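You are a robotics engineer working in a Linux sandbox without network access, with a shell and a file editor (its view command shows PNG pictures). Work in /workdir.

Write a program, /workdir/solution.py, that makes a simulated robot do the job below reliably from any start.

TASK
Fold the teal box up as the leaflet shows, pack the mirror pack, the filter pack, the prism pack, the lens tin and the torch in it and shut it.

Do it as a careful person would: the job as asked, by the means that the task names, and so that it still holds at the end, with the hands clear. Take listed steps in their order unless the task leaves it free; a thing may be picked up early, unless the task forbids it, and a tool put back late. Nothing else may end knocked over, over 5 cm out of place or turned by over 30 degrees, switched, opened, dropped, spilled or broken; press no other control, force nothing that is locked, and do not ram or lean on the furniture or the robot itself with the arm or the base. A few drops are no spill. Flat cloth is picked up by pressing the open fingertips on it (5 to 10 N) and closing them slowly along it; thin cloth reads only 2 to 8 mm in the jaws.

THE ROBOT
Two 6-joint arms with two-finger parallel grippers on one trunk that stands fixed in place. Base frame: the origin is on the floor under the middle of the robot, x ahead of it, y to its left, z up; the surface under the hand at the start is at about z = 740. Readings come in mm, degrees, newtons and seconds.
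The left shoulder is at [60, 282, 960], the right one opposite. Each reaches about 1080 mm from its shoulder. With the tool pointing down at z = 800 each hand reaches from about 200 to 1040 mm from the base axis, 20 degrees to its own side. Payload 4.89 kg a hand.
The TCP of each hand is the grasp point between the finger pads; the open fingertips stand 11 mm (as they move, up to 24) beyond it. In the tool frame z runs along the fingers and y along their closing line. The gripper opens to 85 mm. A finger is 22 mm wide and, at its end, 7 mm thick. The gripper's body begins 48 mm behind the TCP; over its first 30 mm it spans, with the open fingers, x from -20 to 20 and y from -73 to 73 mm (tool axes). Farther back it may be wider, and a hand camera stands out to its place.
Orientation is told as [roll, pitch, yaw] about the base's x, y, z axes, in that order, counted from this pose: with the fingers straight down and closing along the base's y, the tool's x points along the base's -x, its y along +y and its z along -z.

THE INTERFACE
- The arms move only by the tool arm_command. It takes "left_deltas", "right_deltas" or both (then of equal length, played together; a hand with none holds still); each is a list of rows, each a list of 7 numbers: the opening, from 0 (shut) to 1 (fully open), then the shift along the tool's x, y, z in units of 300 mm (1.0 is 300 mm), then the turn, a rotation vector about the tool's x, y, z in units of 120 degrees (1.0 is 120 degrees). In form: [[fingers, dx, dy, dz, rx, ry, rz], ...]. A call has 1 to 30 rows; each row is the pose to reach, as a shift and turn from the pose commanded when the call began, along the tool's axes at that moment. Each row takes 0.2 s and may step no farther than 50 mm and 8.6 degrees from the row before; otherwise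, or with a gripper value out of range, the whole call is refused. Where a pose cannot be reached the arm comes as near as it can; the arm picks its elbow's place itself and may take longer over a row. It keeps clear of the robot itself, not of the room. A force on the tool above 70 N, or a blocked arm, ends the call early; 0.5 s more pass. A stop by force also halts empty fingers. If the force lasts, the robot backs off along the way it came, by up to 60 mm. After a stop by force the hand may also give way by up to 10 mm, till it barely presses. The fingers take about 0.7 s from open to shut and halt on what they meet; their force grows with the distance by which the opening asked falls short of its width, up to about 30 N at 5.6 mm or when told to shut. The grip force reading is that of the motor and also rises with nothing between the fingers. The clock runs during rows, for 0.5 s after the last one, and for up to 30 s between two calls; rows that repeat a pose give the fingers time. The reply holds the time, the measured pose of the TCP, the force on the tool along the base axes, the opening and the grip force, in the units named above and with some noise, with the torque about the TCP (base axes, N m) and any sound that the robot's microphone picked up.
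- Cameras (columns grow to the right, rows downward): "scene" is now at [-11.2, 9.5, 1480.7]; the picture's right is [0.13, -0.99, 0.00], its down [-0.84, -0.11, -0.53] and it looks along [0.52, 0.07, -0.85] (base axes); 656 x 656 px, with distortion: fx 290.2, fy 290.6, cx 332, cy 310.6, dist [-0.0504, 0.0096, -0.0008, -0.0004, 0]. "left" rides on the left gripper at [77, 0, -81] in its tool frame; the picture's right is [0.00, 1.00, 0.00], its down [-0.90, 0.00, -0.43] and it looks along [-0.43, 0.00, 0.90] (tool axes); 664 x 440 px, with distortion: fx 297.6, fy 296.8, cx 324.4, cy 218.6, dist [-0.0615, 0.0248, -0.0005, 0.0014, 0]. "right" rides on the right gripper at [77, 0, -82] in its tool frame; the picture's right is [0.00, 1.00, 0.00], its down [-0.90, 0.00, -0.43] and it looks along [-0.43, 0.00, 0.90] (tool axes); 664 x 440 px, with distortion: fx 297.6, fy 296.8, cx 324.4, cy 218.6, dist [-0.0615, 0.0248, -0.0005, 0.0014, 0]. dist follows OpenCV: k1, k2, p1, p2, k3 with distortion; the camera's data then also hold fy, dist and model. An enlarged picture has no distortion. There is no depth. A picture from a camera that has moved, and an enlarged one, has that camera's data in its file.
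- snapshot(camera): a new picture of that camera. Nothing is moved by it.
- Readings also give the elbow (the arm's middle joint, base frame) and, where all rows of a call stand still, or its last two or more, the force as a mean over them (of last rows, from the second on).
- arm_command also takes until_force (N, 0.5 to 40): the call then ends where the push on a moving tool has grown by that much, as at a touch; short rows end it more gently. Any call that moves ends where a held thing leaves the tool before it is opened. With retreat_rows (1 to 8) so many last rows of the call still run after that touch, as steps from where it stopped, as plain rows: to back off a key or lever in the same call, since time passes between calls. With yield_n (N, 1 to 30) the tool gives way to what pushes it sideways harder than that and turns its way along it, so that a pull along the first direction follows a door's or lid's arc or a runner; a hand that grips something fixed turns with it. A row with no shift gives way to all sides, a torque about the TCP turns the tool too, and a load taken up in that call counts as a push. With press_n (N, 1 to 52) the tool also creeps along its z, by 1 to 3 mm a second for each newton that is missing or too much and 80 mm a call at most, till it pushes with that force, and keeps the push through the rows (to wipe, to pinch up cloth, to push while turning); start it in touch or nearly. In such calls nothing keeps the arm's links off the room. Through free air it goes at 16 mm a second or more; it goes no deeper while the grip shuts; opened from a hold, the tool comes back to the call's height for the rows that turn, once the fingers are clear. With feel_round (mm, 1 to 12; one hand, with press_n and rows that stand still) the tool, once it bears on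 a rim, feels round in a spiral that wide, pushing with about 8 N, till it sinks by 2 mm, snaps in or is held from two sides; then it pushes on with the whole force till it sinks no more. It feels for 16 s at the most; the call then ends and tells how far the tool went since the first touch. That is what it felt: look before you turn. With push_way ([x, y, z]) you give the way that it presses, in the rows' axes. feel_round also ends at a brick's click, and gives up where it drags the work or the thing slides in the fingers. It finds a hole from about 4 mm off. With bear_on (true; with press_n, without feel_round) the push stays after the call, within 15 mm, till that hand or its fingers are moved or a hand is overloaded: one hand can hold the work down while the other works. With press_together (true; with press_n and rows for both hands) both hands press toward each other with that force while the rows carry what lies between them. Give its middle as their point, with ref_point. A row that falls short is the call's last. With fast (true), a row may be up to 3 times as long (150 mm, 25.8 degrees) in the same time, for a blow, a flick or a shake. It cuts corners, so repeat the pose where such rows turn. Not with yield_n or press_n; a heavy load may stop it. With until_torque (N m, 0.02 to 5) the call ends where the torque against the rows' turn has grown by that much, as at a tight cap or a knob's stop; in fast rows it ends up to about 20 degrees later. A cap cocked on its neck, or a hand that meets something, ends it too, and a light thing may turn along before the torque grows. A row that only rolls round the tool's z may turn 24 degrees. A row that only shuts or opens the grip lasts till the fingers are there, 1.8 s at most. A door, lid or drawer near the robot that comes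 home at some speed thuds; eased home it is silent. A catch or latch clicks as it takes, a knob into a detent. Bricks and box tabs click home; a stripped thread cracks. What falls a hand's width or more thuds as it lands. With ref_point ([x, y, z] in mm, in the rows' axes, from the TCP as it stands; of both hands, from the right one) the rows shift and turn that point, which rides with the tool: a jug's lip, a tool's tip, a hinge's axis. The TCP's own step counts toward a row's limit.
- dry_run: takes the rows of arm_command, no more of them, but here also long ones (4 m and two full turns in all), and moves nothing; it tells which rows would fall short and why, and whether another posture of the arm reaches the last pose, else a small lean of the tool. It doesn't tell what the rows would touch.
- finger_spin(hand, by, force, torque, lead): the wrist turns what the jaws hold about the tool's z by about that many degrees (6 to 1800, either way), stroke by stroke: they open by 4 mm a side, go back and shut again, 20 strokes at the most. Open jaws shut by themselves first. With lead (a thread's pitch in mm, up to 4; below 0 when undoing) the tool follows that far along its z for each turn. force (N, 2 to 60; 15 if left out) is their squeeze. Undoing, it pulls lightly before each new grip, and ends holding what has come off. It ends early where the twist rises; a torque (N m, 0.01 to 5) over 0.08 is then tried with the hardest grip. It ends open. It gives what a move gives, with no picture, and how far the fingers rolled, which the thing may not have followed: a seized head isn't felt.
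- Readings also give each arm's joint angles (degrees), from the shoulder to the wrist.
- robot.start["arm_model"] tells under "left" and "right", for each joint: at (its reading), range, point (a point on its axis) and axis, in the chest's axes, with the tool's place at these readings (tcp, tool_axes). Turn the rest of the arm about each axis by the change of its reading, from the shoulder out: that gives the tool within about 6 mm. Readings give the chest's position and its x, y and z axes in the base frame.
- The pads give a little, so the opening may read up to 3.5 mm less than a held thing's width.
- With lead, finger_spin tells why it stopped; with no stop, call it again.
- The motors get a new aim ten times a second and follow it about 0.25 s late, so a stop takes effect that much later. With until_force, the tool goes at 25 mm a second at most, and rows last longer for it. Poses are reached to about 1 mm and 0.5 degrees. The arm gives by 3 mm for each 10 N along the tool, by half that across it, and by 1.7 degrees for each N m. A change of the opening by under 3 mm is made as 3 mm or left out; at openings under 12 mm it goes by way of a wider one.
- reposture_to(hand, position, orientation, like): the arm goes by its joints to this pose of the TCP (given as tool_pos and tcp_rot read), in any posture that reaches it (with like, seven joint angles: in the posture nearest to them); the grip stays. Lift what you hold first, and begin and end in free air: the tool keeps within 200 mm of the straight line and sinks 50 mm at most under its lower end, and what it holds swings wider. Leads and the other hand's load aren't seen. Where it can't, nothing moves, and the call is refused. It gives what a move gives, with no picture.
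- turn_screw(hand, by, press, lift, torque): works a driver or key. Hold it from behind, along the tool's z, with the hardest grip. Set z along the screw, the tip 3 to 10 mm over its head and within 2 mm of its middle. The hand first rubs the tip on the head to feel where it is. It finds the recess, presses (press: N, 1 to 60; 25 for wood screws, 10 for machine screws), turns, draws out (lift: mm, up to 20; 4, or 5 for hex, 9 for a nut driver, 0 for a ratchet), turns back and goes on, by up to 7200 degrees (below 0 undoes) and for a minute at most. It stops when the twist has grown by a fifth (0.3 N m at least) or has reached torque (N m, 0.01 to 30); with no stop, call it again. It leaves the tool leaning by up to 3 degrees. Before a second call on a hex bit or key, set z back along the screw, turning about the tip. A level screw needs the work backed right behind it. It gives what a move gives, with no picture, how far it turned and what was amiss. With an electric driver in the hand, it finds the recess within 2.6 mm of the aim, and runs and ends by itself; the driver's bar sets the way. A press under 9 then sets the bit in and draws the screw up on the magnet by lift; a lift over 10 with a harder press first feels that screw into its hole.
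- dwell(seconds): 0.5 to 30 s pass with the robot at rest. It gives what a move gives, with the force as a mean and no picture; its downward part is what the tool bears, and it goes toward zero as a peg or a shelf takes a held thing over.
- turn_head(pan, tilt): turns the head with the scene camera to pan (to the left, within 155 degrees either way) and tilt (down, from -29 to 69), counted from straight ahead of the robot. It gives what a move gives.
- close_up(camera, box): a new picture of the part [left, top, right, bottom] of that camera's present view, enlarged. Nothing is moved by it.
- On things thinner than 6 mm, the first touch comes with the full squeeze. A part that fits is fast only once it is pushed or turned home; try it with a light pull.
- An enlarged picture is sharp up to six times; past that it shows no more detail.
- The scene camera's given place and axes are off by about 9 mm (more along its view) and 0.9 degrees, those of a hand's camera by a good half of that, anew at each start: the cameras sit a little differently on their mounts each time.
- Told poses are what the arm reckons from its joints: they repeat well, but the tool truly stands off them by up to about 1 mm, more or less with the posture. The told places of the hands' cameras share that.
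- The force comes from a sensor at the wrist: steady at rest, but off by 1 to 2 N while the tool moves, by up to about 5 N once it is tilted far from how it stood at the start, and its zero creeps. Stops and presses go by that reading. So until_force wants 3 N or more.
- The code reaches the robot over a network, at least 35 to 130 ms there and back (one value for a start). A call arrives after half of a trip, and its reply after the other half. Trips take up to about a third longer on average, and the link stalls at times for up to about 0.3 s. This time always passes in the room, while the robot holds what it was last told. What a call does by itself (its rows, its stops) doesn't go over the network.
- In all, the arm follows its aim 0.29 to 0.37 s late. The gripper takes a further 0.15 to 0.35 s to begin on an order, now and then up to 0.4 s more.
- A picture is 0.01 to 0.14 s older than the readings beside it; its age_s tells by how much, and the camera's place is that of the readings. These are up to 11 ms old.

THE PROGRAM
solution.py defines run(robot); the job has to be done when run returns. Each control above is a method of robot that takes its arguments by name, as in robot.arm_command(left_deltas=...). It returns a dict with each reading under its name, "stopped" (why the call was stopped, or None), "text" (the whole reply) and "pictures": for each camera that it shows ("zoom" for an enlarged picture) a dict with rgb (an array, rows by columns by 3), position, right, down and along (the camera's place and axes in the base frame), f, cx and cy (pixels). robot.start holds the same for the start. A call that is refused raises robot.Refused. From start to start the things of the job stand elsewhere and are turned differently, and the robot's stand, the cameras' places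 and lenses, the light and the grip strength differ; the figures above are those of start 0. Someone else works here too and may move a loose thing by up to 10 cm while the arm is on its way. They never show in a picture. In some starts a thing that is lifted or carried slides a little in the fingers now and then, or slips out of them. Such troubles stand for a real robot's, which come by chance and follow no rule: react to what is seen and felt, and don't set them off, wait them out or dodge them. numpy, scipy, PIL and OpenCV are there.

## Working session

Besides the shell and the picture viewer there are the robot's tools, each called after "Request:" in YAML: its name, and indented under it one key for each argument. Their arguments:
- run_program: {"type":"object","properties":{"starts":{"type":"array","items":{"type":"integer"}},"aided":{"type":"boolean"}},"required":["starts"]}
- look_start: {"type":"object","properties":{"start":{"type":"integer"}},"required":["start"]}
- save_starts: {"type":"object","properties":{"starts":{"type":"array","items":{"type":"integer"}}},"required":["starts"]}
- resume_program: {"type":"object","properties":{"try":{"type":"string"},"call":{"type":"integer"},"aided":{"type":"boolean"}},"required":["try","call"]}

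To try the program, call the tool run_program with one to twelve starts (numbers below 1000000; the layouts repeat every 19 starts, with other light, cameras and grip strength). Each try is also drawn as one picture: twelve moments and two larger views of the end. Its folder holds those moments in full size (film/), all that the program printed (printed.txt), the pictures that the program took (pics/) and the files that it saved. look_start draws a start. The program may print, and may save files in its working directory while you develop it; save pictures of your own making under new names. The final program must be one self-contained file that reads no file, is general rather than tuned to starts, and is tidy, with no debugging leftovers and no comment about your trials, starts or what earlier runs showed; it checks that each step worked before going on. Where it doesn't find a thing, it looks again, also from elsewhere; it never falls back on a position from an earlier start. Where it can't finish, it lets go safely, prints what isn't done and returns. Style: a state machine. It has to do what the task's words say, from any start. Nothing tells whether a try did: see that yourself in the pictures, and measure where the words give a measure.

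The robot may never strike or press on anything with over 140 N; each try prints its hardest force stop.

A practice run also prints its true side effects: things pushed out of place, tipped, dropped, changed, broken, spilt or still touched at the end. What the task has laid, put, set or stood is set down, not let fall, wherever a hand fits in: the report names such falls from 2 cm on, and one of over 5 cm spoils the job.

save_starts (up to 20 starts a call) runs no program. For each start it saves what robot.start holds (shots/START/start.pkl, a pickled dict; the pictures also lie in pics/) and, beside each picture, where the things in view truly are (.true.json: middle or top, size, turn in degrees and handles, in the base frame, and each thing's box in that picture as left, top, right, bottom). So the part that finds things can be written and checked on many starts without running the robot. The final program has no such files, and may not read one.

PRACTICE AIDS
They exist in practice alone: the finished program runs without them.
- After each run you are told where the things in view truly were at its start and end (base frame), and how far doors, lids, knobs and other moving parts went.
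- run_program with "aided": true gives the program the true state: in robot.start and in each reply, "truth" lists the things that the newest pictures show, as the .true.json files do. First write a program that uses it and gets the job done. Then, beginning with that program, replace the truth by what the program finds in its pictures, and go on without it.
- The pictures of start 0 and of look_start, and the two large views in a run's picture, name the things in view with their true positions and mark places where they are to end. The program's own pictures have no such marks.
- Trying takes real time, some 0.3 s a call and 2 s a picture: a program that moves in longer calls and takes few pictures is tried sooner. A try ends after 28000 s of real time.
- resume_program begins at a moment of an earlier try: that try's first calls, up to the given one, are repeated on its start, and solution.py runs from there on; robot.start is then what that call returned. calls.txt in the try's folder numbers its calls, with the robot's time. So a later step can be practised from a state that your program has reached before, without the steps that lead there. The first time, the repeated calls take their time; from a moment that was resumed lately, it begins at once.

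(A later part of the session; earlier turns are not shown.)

Request:
run_program:
  starts: [11,2,5,16,1,3]
  aided: true

```text
start 11: the program ran to its end; ended at 1176 s after 527 calls; force stops 0; side effects: none; picture: runs/044_start11/film.png
truly, at the start (base frame, mm): teal box middle [548.0, 189.0, 741.0], turned -24.0 degrees; mirror pack middle [521.0, -119.0, 753.0], turned -83.0 degrees; teal box inside top [549.0, 191.0, 743.0], turned -24.0 degrees; filter pack middle [532.0, -208.0, 752.0], turned -83.0 degrees; prism pack middle [437.0, -128.0, 755.0], turned -83.0 degrees; lens tin middle [447.0, -218.0, 753.0], turned -83.0 degrees; torch middle [357.0, -183.0, 753.0], turned -83.0 degrees; teal box right side middle [649.0, 144.0, 741.0], turned to 0.0 degrees (shut 90.0, open 0.0); teal box back wall middle [596.0, 295.0, 741.0], turned to -0.0 degrees (shut 90.0, open 0.0); teal box right back ear middle [696.0, 249.0, 741.0], turned to 0.0 degrees (shut 90.0, open 0.0); teal box front wall middle [501.0, 84.0, 741.0], turned to -0.0 degrees (shut 90.0, open 0.0); teal box right front ear middle [601.0, 37.0, 741.0], turned to -0.0 degrees (shut 90.0, open 0.0); blue cloth middle [661.0, -409.0, 766.0], its own corners [[783.0, -405.0, 745.0], [675.0, -445.0, 745.0], [540.0, -435.0, 764.0], [673.0, -415.0, 792.0]], 20% lying open; teal box left side middle [447.0, 235.0, 741.0], turned to 0.0 degrees (shut 90.0, open 0.0); teal box wall top middle [489.0, 59.0, 741.0], turned to -0.0 degrees (shut 90.0, open 0.0); cream goods tray middle [442.0, -173.0, 746.0], turned -83.0 degrees
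truly, at the end (base frame, mm): teal box middle [436.0, 293.0, 741.0], turned -90.0 degrees; teal box inside top [438.0, 293.0, 743.0], turned -90.0 degrees; cream goods tray middle [442.0, -173.0, 746.0], turned -83.0 degrees; teal box left lid wing middle [440.0, 375.0, 770.0], turned to 87.7 degrees (shut 90.0, open 0.0); teal box left side middle [436.0, 379.0, 766.0], turned to 89.3 degrees (shut 90.0, open 0.0); teal box lid middle [444.0, 293.0, 789.0], turned to 92.8 degrees (shut 90.0, open 0.0); teal box right side middle [437.0, 206.0, 766.0], turned to 89.2 degrees (shut 90.0, open 0.0); teal box right lid wing middle [441.0, 210.0, 770.0], turned to 87.7 degrees (shut 90.0, open 0.0); orange t-shirt middle [695.0, 655.0, 746.0], its own corners (two of the hem, then the upper outer ends) [[861.0, 779.0, 742.0], [529.0, 779.0, 742.0], [626.0, 676.0, 745.0], [764.0, 671.0, 745.0]], the middle of its top edge [695.0, 755.0, 746.0], 49% lying open; teal box wall top middle [348.0, 292.0, 790.0], turned to 88.1 degrees (shut 90.0, open 0.0); teal box back wall middle [529.0, 293.0, 766.0], turned to 87.4 degrees (shut 90.0, open 0.0); teal box lid flap middle [356.0, 292.0, 769.0], turned to 86.8 degrees (shut 90.0, open 0.0); teal box inner wall middle [352.0, 292.0, 766.0], turned to 91.0 degrees (shut 90.0, open 0.0); teal box front wall middle [345.0, 292.0, 766.0], turned to 89.4 degrees (shut 90.0, open 0.0)
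truly, parts that move: teal box right side turns from 90 (shut) to 0 (open) degrees: 0 at the start, 0 to 145.1 on the way, 89.2 at the end; teal box back wall turns from 90 (shut) to 0 (open) degrees: -0 at the start, -0.1 to 88.1 on the way, 87.4 at the end; teal box right back ear turns from 90 (shut) to 0 (open) degrees: 0 at the start, -25.1 to 147 on the way, 89.4 at the end; teal box front wall turns from 90 (shut) to 0 (open) degrees: -0 at the start, -0 to 91.4 on the way, 89.4 at the end; teal box right front ear turns from 90 (shut) to 0 (open) degrees: -0 at the start, -25.1 to 136.1 on the way, 89.6 at the end; teal box left side turns from 90 (shut) to 0 (open) degrees: 0 at the start, 0 to 145.8 on the way, 89.3 at the end; teal box wall top turns from 90 (shut) to 0 (open) degrees: -0 at the start, -0 to 96.6 on the way, 88.1 at the end; teal box inner wall turns from 90 (shut) to 0 (open) degrees: 0 at the start, 0 to 107.7 on the way, 91 at the end
 The box is packed and shut.

start 2: the program ran to its end; ended at 1109 s after 516 calls; force stops 0; side effects: none; picture: runs/044_start2/film.png
truly, at the start (base frame, mm): teal box middle [455.0, 183.0, 741.0], turned -108.0 degrees; mirror pack middle [342.0, -103.0, 753.0], turned 82.0 degrees; teal box inside top [457.0, 182.0, 743.0], turned -108.0 degrees; filter pack middle [354.0, -14.0, 752.0], turned 82.0 degrees; prism pack middle [426.0, -115.0, 755.0], turned 82.0 degrees; lens tin middle [439.0, -26.0, 753.0], turned 82.0 degrees; torch middle [517.0, -82.0, 753.0], turned 82.0 degrees; teal box left back ear middle [599.0, 252.0, 741.0], turned to 0.0 degrees (shut 90.0, open 0.0); teal box left lid wing middle [705.0, 207.0, 741.0], turned to 0.0 degrees (shut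 90.0, open 0.0); blue cloth middle [661.0, -308.0, 766.0], its own corners [[783.0, -305.0, 745.0], [675.0, -345.0, 745.0], [540.0, -335.0, 764.0], [673.0, -315.0, 792.0]], 20% lying open; teal box back wall middle [566.0, 147.0, 741.0], turned to -0.0 degrees (shut 90.0, open 0.0); teal box lid middle [671.0, 113.0, 741.0], turned to 0.0 degrees (shut 90.0, open 0.0); teal box left side middle [490.0, 288.0, 741.0], turned to 0.0 degrees (shut 90.0, open 0.0); grey tray middle [685.0, -335.0, 752.0], turned -180.0 degrees; teal box lid flap middle [771.0, 80.0, 741.0], turned to 0.0 degrees (shut 90.0, open 0.0); teal box right lid wing middle [642.0, 16.0, 741.0], turned to 0.0 degrees (shut 90.0, open 0.0)
truly, at the end (base frame, mm): teal box middle [440.0, 296.0, 741.0], turned -88.0 degrees; teal box inside top [441.0, 296.0, 743.0], turned -88.0 degrees; cream goods tray middle [432.0, -70.0, 746.0], turned 82.0 degrees; teal box left lid wing middle [439.0, 378.0, 771.0], turned to 87.7 degrees (shut 90.0, open 0.0); teal box left side middle [437.0, 382.0, 766.0], turned to 89.6 degrees (shut 90.0, open 0.0); teal box lid middle [445.0, 296.0, 789.0], turned to 90.5 degrees (shut 90.0, open 0.0); teal box right side middle [442.0, 209.0, 766.0], turned to 89.5 degrees (shut 90.0, open 0.0); teal box right lid wing middle [444.0, 213.0, 771.0], turned to 87.7 degrees (shut 90.0, open 0.0); teal box wall top middle [351.0, 293.0, 790.0], turned to 87.0 degrees (shut 90.0, open 0.0); teal box back wall middle [531.0, 298.0, 766.0], turned to 89.6 degrees (shut 90.0, open 0.0); teal box lid flap middle [359.0, 293.0, 770.0], turned to 89.6 degrees (shut 90.0, open 0.0); teal box inner wall middle [355.0, 293.0, 766.0], turned to 92.1 degrees (shut 90.0, open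 0.0); teal box front wall middle [348.0, 293.0, 766.0], turned to 89.4 degrees (shut 90.0, open 0.0); orange t-shirt middle [695.0, 755.0, 746.0], its own corners (two of the hem, then the upper outer ends) [[861.0, 879.0, 742.0], [528.0, 879.0, 742.0], [626.0, 776.0, 745.0], [763.0, 772.0, 745.0]], the middle of its top edge [695.0, 855.0, 746.0], 49% lying open; blue cloth middle [661.0, -308.0, 766.0], its own corners [[783.0, -305.0, 745.0], [675.0, -345.0, 745.0], [540.0, -335.0, 764.0], [673.0, -315.0, 792.0]], 20% lying open; grey tray middle [685.0, -335.0, 752.0], turned -180.0 degrees
truly, parts that move: teal box left back ear turns from 90 (shut) to 0 (open) degrees: 0 at the start, -28.9 to 144 on the way, 89.6 at the end; teal box left lid wing turns from 90 (shut) to 0 (open) degrees: 0 at the start, 0 to 127.7 on the way, 87.7 at the end; teal box back wall turns from 90 (shut) to 0 (open) degrees: -0 at the start, -0.2 to 90.5 on the way, 89.6 at the end; teal box lid turns from 90 (shut) to 0 (open) degrees: 0 at the start, -0.2 to 90.5 on the way, 90.5 at the end; teal box left side turns from 90 (shut) to 0 (open) degrees: 0 at the start, 0 to 147 on the way, 89.6 at the end; teal box lid flap turns from 90 (shut) to 0 (open) degrees: 0 at the start, 0 to 123.5 on the way, 89.6 at the end; teal box right lid wing turns from 90 (shut) to 0 (open) degrees: 0 at the start, -0.2 to 127 on the way, 87.7 at the end; teal box right back ear turns from 90 (shut) to 0 (open) degrees: 0 at the start, -26.8 to 145.7 on the way, 89.6 at the end
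 The box is packed and shut.

start 5: the program ran to its end; ended at 1117 s after 520 calls; force stops 0; side effects: none; picture: runs/044_start5/film.png
truly, at the start (base frame, mm): teal box middle [512.0, 309.0, 741.0], turned -51.0 degrees; mirror pack middle [486.0, 62.0, 753.0], turned -20.0 degrees; teal box inside top [513.0, 310.0, 743.0], turned -51.0 degrees; filter pack middle [571.0, 32.0, 752.0], turned -20.0 degrees; prism pack middle [458.0, -18.0, 755.0], turned -20.0 degrees; lens tin middle [543.0, -49.0, 753.0], turned -20.0 degrees; torch middle [472.0, -113.0, 753.0], turned -20.0 degrees; teal box back wall middle [601.0, 382.0, 741.0], turned to -0.0 degrees (shut 90.0, open 0.0); cream goods tray middle [500.0, -33.0, 746.0], turned -20.0 degrees; teal box left back ear middle [531.0, 467.0, 741.0], turned to 0.0 degrees (shut 90.0, open 0.0); teal box left side middle [442.0, 394.0, 741.0], turned to 0.0 degrees (shut 90.0, open 0.0); teal box right back ear middle [671.0, 296.0, 741.0], turned to 0.0 degrees (shut 90.0, open 0.0); teal box lid middle [687.0, 452.0, 741.0], turned to 0.0 degrees (shut 90.0, open 0.0); blue cloth middle [711.0, -309.0, 766.0], its own corners [[833.0, -305.0, 745.0], [725.0, -345.0, 745.0], [590.0, -335.0, 764.0], [723.0, -315.0, 792.0]], 20% lying open; teal box right side middle [582.0, 223.0, 741.0], turned to 0.0 degrees (shut 90.0, open 0.0); teal box left lid wing middle [626.0, 532.0, 741.0], turned to 0.0 degrees (shut 90.0, open 0.0)
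truly, at the end (base frame, mm): teal box middle [443.0, 294.0, 741.0], turned -90.0 degrees; teal box inside top [444.0, 294.0, 743.0], turned -90.0 degrees; cream goods tray middle [500.0, -33.0, 746.0], turned -20.0 degrees; teal box left lid wing middle [446.0, 376.0, 770.0], turned to 87.7 degrees (shut 90.0, open 0.0); teal box left side middle [443.0, 380.0, 766.0], turned to 89.5 degrees (shut 90.0, open 0.0); teal box lid middle [449.0, 294.0, 789.0], turned to 92.0 degrees (shut 90.0, open 0.0); teal box right side middle [442.0, 207.0, 766.0], turned to 89.2 degrees (shut 90.0, open 0.0); teal box right lid wing middle [445.0, 211.0, 770.0], turned to 87.7 degrees (shut 90.0, open 0.0); teal box wall top middle [354.0, 294.0, 790.0], turned to 88.8 degrees (shut 90.0, open 0.0); teal box lid flap middle [362.0, 294.0, 769.0], turned to 87.9 degrees (shut 90.0, open 0.0); teal box back wall middle [535.0, 293.0, 766.0], turned to 88.3 degrees (shut 90.0, open 0.0); teal box inner wall middle [358.0, 294.0, 766.0], turned to 90.4 degrees (shut 90.0, open 0.0); teal box front wall middle [351.0, 294.0, 766.0], turned to 89.4 degrees (shut 90.0, open 0.0); orange t-shirt middle [745.0, 755.0, 746.0], its own corners (two of the hem, then the upper outer ends) [[911.0, 879.0, 742.0], [579.0, 879.0, 742.0], [676.0, 776.0, 745.0], [814.0, 771.0, 745.0]], the middle of its top edge [745.0, 855.0, 746.0], 49% lying open; blue cloth middle [711.0, -309.0, 766.0], its own corners [[833.0, -305.0, 745.0], [725.0, -345.0, 745.0], [590.0, -335.0, 764.0], [723.0, -315.0, 792.0]], 20% lying open
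truly, parts that move: teal box back wall turns from 90 (shut) to 0 (open) degrees: -0 at the start, -0.3 to 89 on the way, 88.3 at the end; teal box left back ear turns from 90 (shut) to 0 (open) degrees: 0 at the start, -27.9 to 142.2 on the way, 89.5 at the end; teal box left side turns from 90 (shut) to 0 (open) degrees: 0 at the start, 0 to 146.6 on the way, 89.5 at the end; teal box right back ear turns from 90 (shut) to 0 (open) degrees: 0 at the start, -22.3 to 147.4 on the way, 89.5 at the end; teal box lid turns from 90 (shut) to 0 (open) degrees: 0 at the start, -0.2 to 92 on the way, 92 at the end; teal box right side turns from 90 (shut) to 0 (open) degrees: 0 at the start, 0 to 144.1 on the way, 89.2 at the end; teal box left lid wing turns from 90 (shut) to 0 (open) degrees: 0 at the start, 0 to 128.1 on the way, 87.7 at the end; teal box right front ear turns from 90 (shut) to 0 (open) degrees: -0 at the start, -22.3 to 136.8 on the way, 89.6 at the end
 The box is packed and shut.

start 16: the program ran to its end; ended at 1235 s after 590 calls; force stops 0; side effects: none; picture: runs/044_start16/film.png
truly, at the start (base frame, mm): teal box middle [508.0, 238.0, 741.0], turned 24.0 degrees; mirror pack middle [302.0, -56.0, 753.0], turned -9.0 degrees; teal box inside top [507.0, 239.0, 743.0], turned 24.0 degrees; filter pack middle [391.0, -70.0, 752.0], turned -9.0 degrees; prism pack middle [289.0, -140.0, 755.0], turned -9.0 degrees; lens tin middle [378.0, -154.0, 753.0], turned -9.0 degrees; torch middle [320.0, -231.0, 753.0], turned -9.0 degrees; teal box right side middle [609.0, 284.0, 741.0], turned to 0.0 degrees (shut 90.0, open 0.0); teal box right front ear middle [657.0, 176.0, 741.0], turned to -0.0 degrees (shut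 90.0, open 0.0); teal box front wall middle [555.0, 132.0, 741.0], turned to -0.0 degrees (shut 90.0, open 0.0); teal box wall top middle [567.0, 107.0, 741.0], turned to -0.0 degrees (shut 90.0, open 0.0); teal box inner wall middle [578.0, 83.0, 741.0], turned to 0.0 degrees (shut 90.0, open 0.0); teal box right back ear middle [561.0, 388.0, 741.0], turned to 0.0 degrees (shut 90.0, open 0.0); teal box back wall middle [460.0, 343.0, 741.0], turned to -0.0 degrees (shut 90.0, open 0.0); blue cloth middle [611.0, -359.0, 766.0], its own corners [[733.0, -355.0, 745.0], [625.0, -395.0, 745.0], [490.0, -385.0, 764.0], [623.0, -365.0, 792.0]], 20% lying open; teal box left side middle [407.0, 192.0, 741.0], turned to 0.0 degrees (shut 90.0, open 0.0)
truly, at the end (base frame, mm): teal box middle [442.0, 294.0, 741.0], turned -88.0 degrees; teal box inside top [444.0, 294.0, 743.0], turned -88.0 degrees; cream goods tray middle [333.0, -147.0, 746.0], turned -9.0 degrees; teal box left lid wing middle [443.0, 377.0, 771.0], turned to 87.7 degrees (shut 90.0, open 0.0); teal box left side middle [439.0, 381.0, 766.0], turned to 89.6 degrees (shut 90.0, open 0.0); orange t-shirt middle [645.0, 705.0, 746.0], its own corners (two of the hem, then the upper outer ends) [[811.0, 829.0, 742.0], [479.0, 829.0, 742.0], [576.0, 726.0, 745.0], [714.0, 721.0, 745.0]], the middle of its top edge [645.0, 805.0, 746.0], 49% lying open; teal box lid middle [449.0, 295.0, 790.0], turned to 92.3 degrees (shut 90.0, open 0.0); teal box right side middle [445.0, 208.0, 766.0], turned to 89.2 degrees (shut 90.0, open 0.0); teal box right lid wing middle [449.0, 212.0, 771.0], turned to 87.7 degrees (shut 90.0, open 0.0); teal box wall top middle [353.0, 291.0, 790.0], turned to 84.1 degrees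 (shut 90.0, open 0.0); teal box back wall middle [535.0, 298.0, 766.0], turned to 87.3 degrees (shut 90.0, open 0.0); teal box lid flap middle [362.0, 291.0, 771.0], turned to 87.3 degrees (shut 90.0, open 0.0); teal box inner wall middle [357.0, 291.0, 767.0], turned to 95.0 degrees (shut 90.0, open 0.0); teal box front wall middle [350.0, 291.0, 766.0], turned to 89.4 degrees (shut 90.0, open 0.0); blue cloth middle [611.0, -359.0, 766.0], its own corners [[733.0, -355.0, 745.0], [625.0, -395.0, 745.0], [490.0, -385.0, 764.0], [623.0, -365.0, 792.0]], 20% lying open; grey tray middle [635.0, -385.0, 752.0], turned 180.0 degrees
truly, parts that move: teal box right side turns from 90 (shut) to 0 (open) degrees: 0 at the start, 0 to 146.7 on the way, 89.2 at the end; teal box right front ear turns from 90 (shut) to 0 (open) degrees: -0 at the start, -27.9 to 139.8 on the way, 89.6 at the end; teal box front wall turns from 90 (shut) to 0 (open) degrees: -0 at the start, -0 to 91.2 on the way, 89.4 at the end; teal box wall top turns from 90 (shut) to 0 (open) degrees: -0 at the start, -0 to 97.4 on the way, 84.1 at the end; teal box inner wall turns from 90 (shut) to 0 (open) degrees: 0 at the start, 0 to 108.5 on the way, 95 at the end; teal box right back ear turns from 90 (shut) to 0 (open) degrees: 0 at the start, -27.9 to 147.3 on the way, 89.4 at the end; teal box back wall turns from 90 (shut) to 0 (open) degrees: -0 at the start, -0.1 to 87.7 on the way, 87.3 at the end; teal box left side turns from 90 (shut) to 0 (open) degrees: 0 at the start, 0 to 147.4 on the way, 89.6 at the end
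 The box is packed and shut.

start 1: the program ran to its end; ended at 1120 s after 502 calls; force stops 0; side effects: none; picture: runs/044_start1/film.png
truly, at the start (base frame, mm): teal box middle [392.0, 234.0, 741.0], turned -74.0 degrees; mirror pack middle [473.0, -91.0, 753.0], turned -82.0 degrees; teal box inside top [393.0, 234.0, 743.0], turned -74.0 degrees; filter pack middle [486.0, -180.0, 752.0], turned -82.0 degrees; prism pack middle [389.0, -104.0, 755.0], turned -82.0 degrees; lens tin middle [402.0, -193.0, 753.0], turned -82.0 degrees; torch middle [311.0, -160.0, 753.0], turned -82.0 degrees; teal box right lid wing middle [640.0, 200.0, 741.0], turned to 0.0 degrees (shut 90.0, open 0.0); teal box right back ear middle [533.0, 159.0, 741.0], turned to 0.0 degrees (shut 90.0, open 0.0); teal box lid middle [609.0, 296.0, 741.0], turned to 0.0 degrees (shut 90.0, open 0.0); teal box back wall middle [503.0, 266.0, 741.0], turned to -0.0 degrees (shut 90.0, open 0.0); teal box lid flap middle [711.0, 325.0, 741.0], turned to 0.0 degrees (shut 90.0, open 0.0); blue cloth middle [611.0, -358.0, 766.0], its own corners [[733.0, -355.0, 745.0], [625.0, -395.0, 745.0], [490.0, -385.0, 764.0], [623.0, -365.0, 792.0]], 20% lying open; teal box right side middle [422.0, 127.0, 741.0], turned to 0.0 degrees (shut 90.0, open 0.0); teal box left lid wing middle [585.0, 393.0, 741.0], turned to 0.0 degrees (shut 90.0, open 0.0); teal box left back ear middle [472.0, 372.0, 741.0], turned to 0.0 degrees (shut 90.0, open 0.0)
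truly, at the end (base frame, mm): teal box middle [443.0, 294.0, 741.0], turned -88.0 degrees; teal box inside top [444.0, 295.0, 743.0], turned -88.0 degrees; cream goods tray middle [395.0, -148.0, 746.0], turned -82.0 degrees; teal box left lid wing middle [443.0, 377.0, 771.0], turned to 87.7 degrees (shut 90.0, open 0.0); teal box left side middle [440.0, 381.0, 766.0], turned to 89.4 degrees (shut 90.0, open 0.0); orange t-shirt middle [645.0, 705.0, 746.0], its own corners (two of the hem, then the upper outer ends) [[811.0, 829.0, 742.0], [478.0, 829.0, 742.0], [576.0, 726.0, 745.0], [713.0, 722.0, 745.0]], the middle of its top edge [645.0, 805.0, 746.0], 49% lying open; teal box lid middle [449.0, 295.0, 789.0], turned to 91.4 degrees (shut 90.0, open 0.0); teal box right side middle [445.0, 208.0, 766.0], turned to 89.3 degrees (shut 90.0, open 0.0); teal box right lid wing middle [448.0, 212.0, 771.0], turned to 87.7 degrees (shut 90.0, open 0.0); teal box wall top middle [354.0, 292.0, 790.0], turned to 88.1 degrees (shut 90.0, open 0.0); teal box back wall middle [535.0, 297.0, 766.0], turned to 88.7 degrees (shut 90.0, open 0.0); teal box lid flap middle [362.0, 292.0, 770.0], turned to 88.5 degrees (shut 90.0, open 0.0); teal box inner wall middle [358.0, 292.0, 766.0], turned to 91.0 degrees (shut 90.0, open 0.0); teal box front wall middle [351.0, 292.0, 766.0], turned to 89.4 degrees (shut 90.0, open 0.0); blue cloth middle [611.0, -358.0, 766.0], its own corners [[733.0, -355.0, 745.0], [625.0, -395.0, 745.0], [490.0, -385.0, 764.0], [623.0, -365.0, 792.0]], 20% lying open; grey tray middle [635.0, -385.0, 752.0], turned -180.0 degrees
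truly, parts that move: teal box right lid wing turns from 90 (shut) to 0 (open) degrees: 0 at the start, -0.3 to 127.5 on the way, 87.7 at the end; teal box right back ear turns from 90 (shut) to 0 (open) degrees: 0 at the start, -27.2 to 145.2 on the way, 89.5 at the end; teal box lid turns from 90 (shut) to 0 (open) degrees: 0 at the start, -0.2 to 91.4 on the way, 91.4 at the end; teal box back wall turns from 90 (shut) to 0 (open) degrees: -0 at the start, -0.2 to 89.8 on the way, 88.7 at the end; teal box lid flap turns from 90 (shut) to 0 (open) degrees: 0 at the start, 0 to 122.3 on the way, 88.5 at the end; teal box right side turns from 90 (shut) to 0 (open) degrees: 0 at the start, 0 to 145.9 on the way, 89.3 at the end; teal box left lid wing turns from 90 (shut) to 0 (open) degrees: 0 at the start, 0 to 127.8 on the way, 87.7 at the end; teal box left back ear turns from 90 (shut) to 0 (open) degrees: 0 at the start, -27.9 to 144.9 on the way, 89.5 at the end
 The box is packed and shut.

start 3: the program ran to its end; ended at 1104 s after 505 calls; force stops 0; side effects: none; picture: runs/044_start3/film.png
truly, at the start (base frame, mm): teal box middle [400.0, 193.0, 741.0], turned -69.0 degrees; mirror pack middle [355.0, -195.0, 753.0], turned 122.0 degrees; teal box inside top [401.0, 194.0, 743.0], turned -69.0 degrees; filter pack middle [307.0, -119.0, 752.0], turned 122.0 degrees; prism pack middle [427.0, -150.0, 755.0], turned 122.0 degrees; lens tin middle [379.0, -74.0, 753.0], turned 122.0 degrees; torch middle [475.0, -67.0, 753.0], turned 122.0 degrees; blue cloth middle [611.0, -358.0, 766.0], its own corners [[733.0, -355.0, 745.0], [625.0, -395.0, 745.0], [490.0, -385.0, 764.0], [623.0, -365.0, 792.0]], 20% lying open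; grey tray middle [635.0, -385.0, 752.0], turned -180.0 degrees; teal box right lid wing middle [650.0, 183.0, 741.0], turned to 0.0 degrees (shut 90.0, open 0.0); teal box lid middle [611.0, 276.0, 741.0], turned to 0.0 degrees (shut 90.0, open 0.0); teal box right back ear middle [547.0, 132.0, 741.0], turned to 0.0 degrees (shut 90.0, open 0.0); teal box back wall middle [508.0, 236.0, 741.0], turned to -0.0 degrees (shut 90.0, open 0.0); teal box lid flap middle [709.0, 314.0, 741.0], turned to 0.0 degrees (shut 90.0, open 0.0); teal box left lid wing middle [577.0, 371.0, 741.0], turned to 0.0 degrees (shut 90.0, open 0.0); teal box left back ear middle [467.0, 338.0, 741.0], turned to 0.0 degrees (shut 90.0, open 0.0)
truly, at the end (base frame, mm): teal box middle [443.0, 295.0, 741.0], turned -88.0 degrees; teal box inside top [445.0, 295.0, 743.0], turned -88.0 degrees; cream goods tray middle [403.0, -112.0, 746.0], turned 122.0 degrees; teal box left lid wing middle [445.0, 378.0, 771.0], turned to 87.8 degrees (shut 90.0, open 0.0); teal box left side middle [441.0, 382.0, 766.0], turned to 89.6 degrees (shut 90.0, open 0.0); orange t-shirt middle [645.0, 705.0, 746.0], its own corners (two of the hem, then the upper outer ends) [[811.0, 829.0, 742.0], [478.0, 829.0, 742.0], [576.0, 726.0, 745.0], [713.0, 722.0, 745.0]], the middle of its top edge [645.0, 805.0, 746.0], 49% lying open; teal box lid middle [451.0, 296.0, 790.0], turned to 92.5 degrees (shut 90.0, open 0.0); teal box right side middle [446.0, 209.0, 766.0], turned to 89.3 degrees (shut 90.0, open 0.0); teal box right lid wing middle [450.0, 213.0, 771.0], turned to 87.7 degrees (shut 90.0, open 0.0); teal box wall top middle [355.0, 293.0, 790.0], turned to 84.5 degrees (shut 90.0, open 0.0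); teal box back wall middle [536.0, 298.0, 766.0], turned to 87.3 degrees (shut 90.0, open 0.0); teal box lid flap middle [363.0, 293.0, 770.0], turned to 87.1 degrees (shut 90.0, open 0.0); teal box inner wall middle [359.0, 293.0, 767.0], turned to 94.6 degrees (shut 90.0, open 0.0); teal box front wall middle [352.0, 293.0, 766.0], turned to 89.4 degrees (shut 90.0, open 0.0); blue cloth middle [611.0, -358.0, 766.0], its own corners [[733.0, -355.0, 745.0], [625.0, -395.0, 745.0], [490.0, -385.0, 764.0], [623.0, -365.0, 792.0]], 20% lying open; grey tray middle [635.0, -385.0, 752.0], turned -180.0 degrees
truly, parts that move: teal box right lid wing turns from 90 (shut) to 0 (open) degrees: 0 at the start, 0 to 127.7 on the way, 87.7 at the end; teal box lid turns from 90 (shut) to 0 (open) degrees: 0 at the start, -0.3 to 92.5 on the way, 92.5 at the end; teal box right back ear turns from 90 (shut) to 0 (open) degrees: 0 at the start, -27.1 to 145 on the way, 89.4 at the end; teal box back wall turns from 90 (shut) to 0 (open) degrees: -0 at the start, -0.1 to 88.5 on the way, 87.3 at the end; teal box lid flap turns from 90 (shut) to 0 (open) degrees: 0 at the start, 0 to 121.9 on the way, 87.1 at the end; teal box left lid wing turns from 90 (shut) to 0 (open) degrees: 0 at the start, 0 to 127.1 on the way, 87.8 at the end; teal box left back ear turns from 90 (shut) to 0 (open) degrees: 0 at the start, -28 to 145.9 on the way, 89.4 at the end; teal box right front ear turns from 90 (shut) to 0 (open) degrees: -0 at the start, -27.1 to 135.4 on the way, 89.6 at the end
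 The box is packed and shut.
```

```bash
cd /workdir && ls && ls runs 2>/dev/null | tail -20
```

```text
__pycache__
dev
pics
runs
shots
solution.py
start0
039_start7
040_start1
040_start5
040_start7
041_start0
041_start18
041_start7
042_start7
043_start10
043_start11
043_start16
043_start18
043_start2
043_start5
044_start1
044_start11
044_start16
044_start2
044_start3
044_start5
```

```bash
cd /workdir && cat dev/sum.sh && dev/sum.sh 044 2>&1 | head -150
```

```text
#!/bin/bash
# sum.sh RUNNO : troubles and sequence of each start
for d in /workdir/runs/$1_start*; do echo "--- $(basename $d)"; f=$d/log.txt
grep "^== " $f | awk '{print $2}' | uniq -c | awk '{printf "%s%s ", $2, ($1>1?"x"$1:"")}'; echo
grep -nE "^[a-zA-Z_]+: |OFF|Trace|Error|left the tool|thud|SIDE" $f | grep -vE "OFF (lfe|rfe|lbe|rbe|,)+ " | sed -e 's/cpu[0-9.]* //' | cut -c1-${2:-170} | head -${3:-12}; tail -1 $f | cut -c1-100; done
--- 044_start1
find_blank raise_first_side slide_box raise_second_side fold_earsx2 raise_front_wall roll_front_wall slide_box lift_lid raise_back_wall fold_wingx2 fold_flap pack_goodx5 guide_wings_in tuck_flap parkx2 
172:    #175 436s l 35.7,30.1,7.0 F -5.4,-0.4,35.2 g0/13 | R -78.5,-9.4,14.9 F -2.9,0.0,1.4 g28/3 | fw=89 wt=91 iw=60 @519,288 !! stopped in row 3 (right hand): the held 
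521:  INSPECT #500 1116s x=442.4(-0.6) y=297.3(+3.3) heading=1.8(-0.2) bw=87.6(-1.1) lid=90.1(-1.3) flap=71.7(-16.8) agree 83.0,69.2 OFF y,flap ['filt', 'lens', 'mirr', '
The box is packed and shut.
--- 044_start11
find_blank raise_first_side slide_box raise_second_side slide_box fold_earsx2 raise_front_wall roll_front_wall slide_box lift_lid raise_back_wall fold_wingx2 fold_flap pack_goodx5 guide_wings_in tuck_flap parkx2 
The box is packed and shut.
--- 044_start16
find_blank raise_first_side slide_box raise_second_side fold_earsx2 raise_front_wall roll_front_wall slide_box lift_lid raise_back_wall fold_wingx2 fold_flap pack_goodx8 guide_wings_in tuck_flap parkx2 
374:pack_good: the filter pack is not in the fingers
617:  INSPECT #588 1231s x=441.5(-0.5) y=295.5(+1.5) heading=2.3(+0.3) bw=86.6(-0.7) lid=90.3(-2.0) flap=68.4(-18.9) agree 81.6,73.6 OFF flap ['filt', 'lens', 'mirr', 'pr
The box is packed and shut.
--- 044_start2
find_blank raise_first_side slide_box raise_second_side fold_earsx2 raise_front_wall roll_front_wall slide_box lift_lid raise_back_wall fold_wingx2 fold_flap pack_goodx5 guide_wings_in tuck_flap parkx2 
535:  INSPECT #514 1105s x=438.6(-1.4) y=298.1(+2.1) heading=1.8(-0.2) bw=88.4(-1.2) lid=88.5(-2.0) flap=71.5(-18.1) agree 82.2,72.9 OFF y,flap ['filt', 'lens', 'mirr', '
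The box is packed and shut.
--- 044_start3
find_blank raise_first_side slide_box raise_second_side fold_earsx2 raise_front_wall roll_front_wall slide_box lift_lid raise_back_wall fold_wingx2 fold_flap pack_goodx5 guide_wings_in tuck_flap parkx2 
159:  INSPECT #163 405s x=519.1(-1.9) y=293.6(+0.6) heading=0.9(-0.1) fw=41.1(+1.9) wt=34.8(-13.0) iw=19.4(+12.7) agree 84.4,66.7 OFF wt,iw  
170:    #173 428s l 36.6,30.6,6.5 F -5.8,-2.2,36.3 g0/28 | R -75.5,-9.5,34.7 F -1.9,0.1,3.7 g34/0 | fw=88 wt=97 iw=22 @521,293 !! stopped in row 4 (right hand): the held 
498:  INSPECT #477 1054s x=449.7(+6.7) y=297.3(+1.3) heading=1.5(+0.5) bw=96.1(+7.6) lid=57.9(-8.3) lw=88.0(+0.5) rw=88.0(+0.7) agree 92.7,97.4 OFF x,bw,lid ['filt', 'len
524:  INSPECT #503 1100s x=442.2(-0.8) y=298.6(+3.6) heading=2.0(+0.0) bw=86.2(-1.1) lid=91.0(-1.5) flap=88.0(+0.9) agree 81.6,67.4 OFF y ['filt', 'lens', 'mirr', 'pris',
The box is packed and shut.
--- 044_start5
find_blank raise_first_side slide_box raise_second_side slide_box fold_earsx2 raise_front_wall roll_front_wall slide_box lift_lid raise_back_wall fold_wingx2 fold_flap pack_goodx5 guide_wings_in tuck_flap parkx2 
185:    #188 452s l 34.1,29.8,6.8 F -5.3,-1.9,35.7 g0/12 | R -77.7,-11.0,12.8 F 2.2,0.5,0.9 g29/2 | fw=88 wt=96 iw=55 @520,289 !! stopped in row 3 (right hand): the held 
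The box is packed and shut.
```

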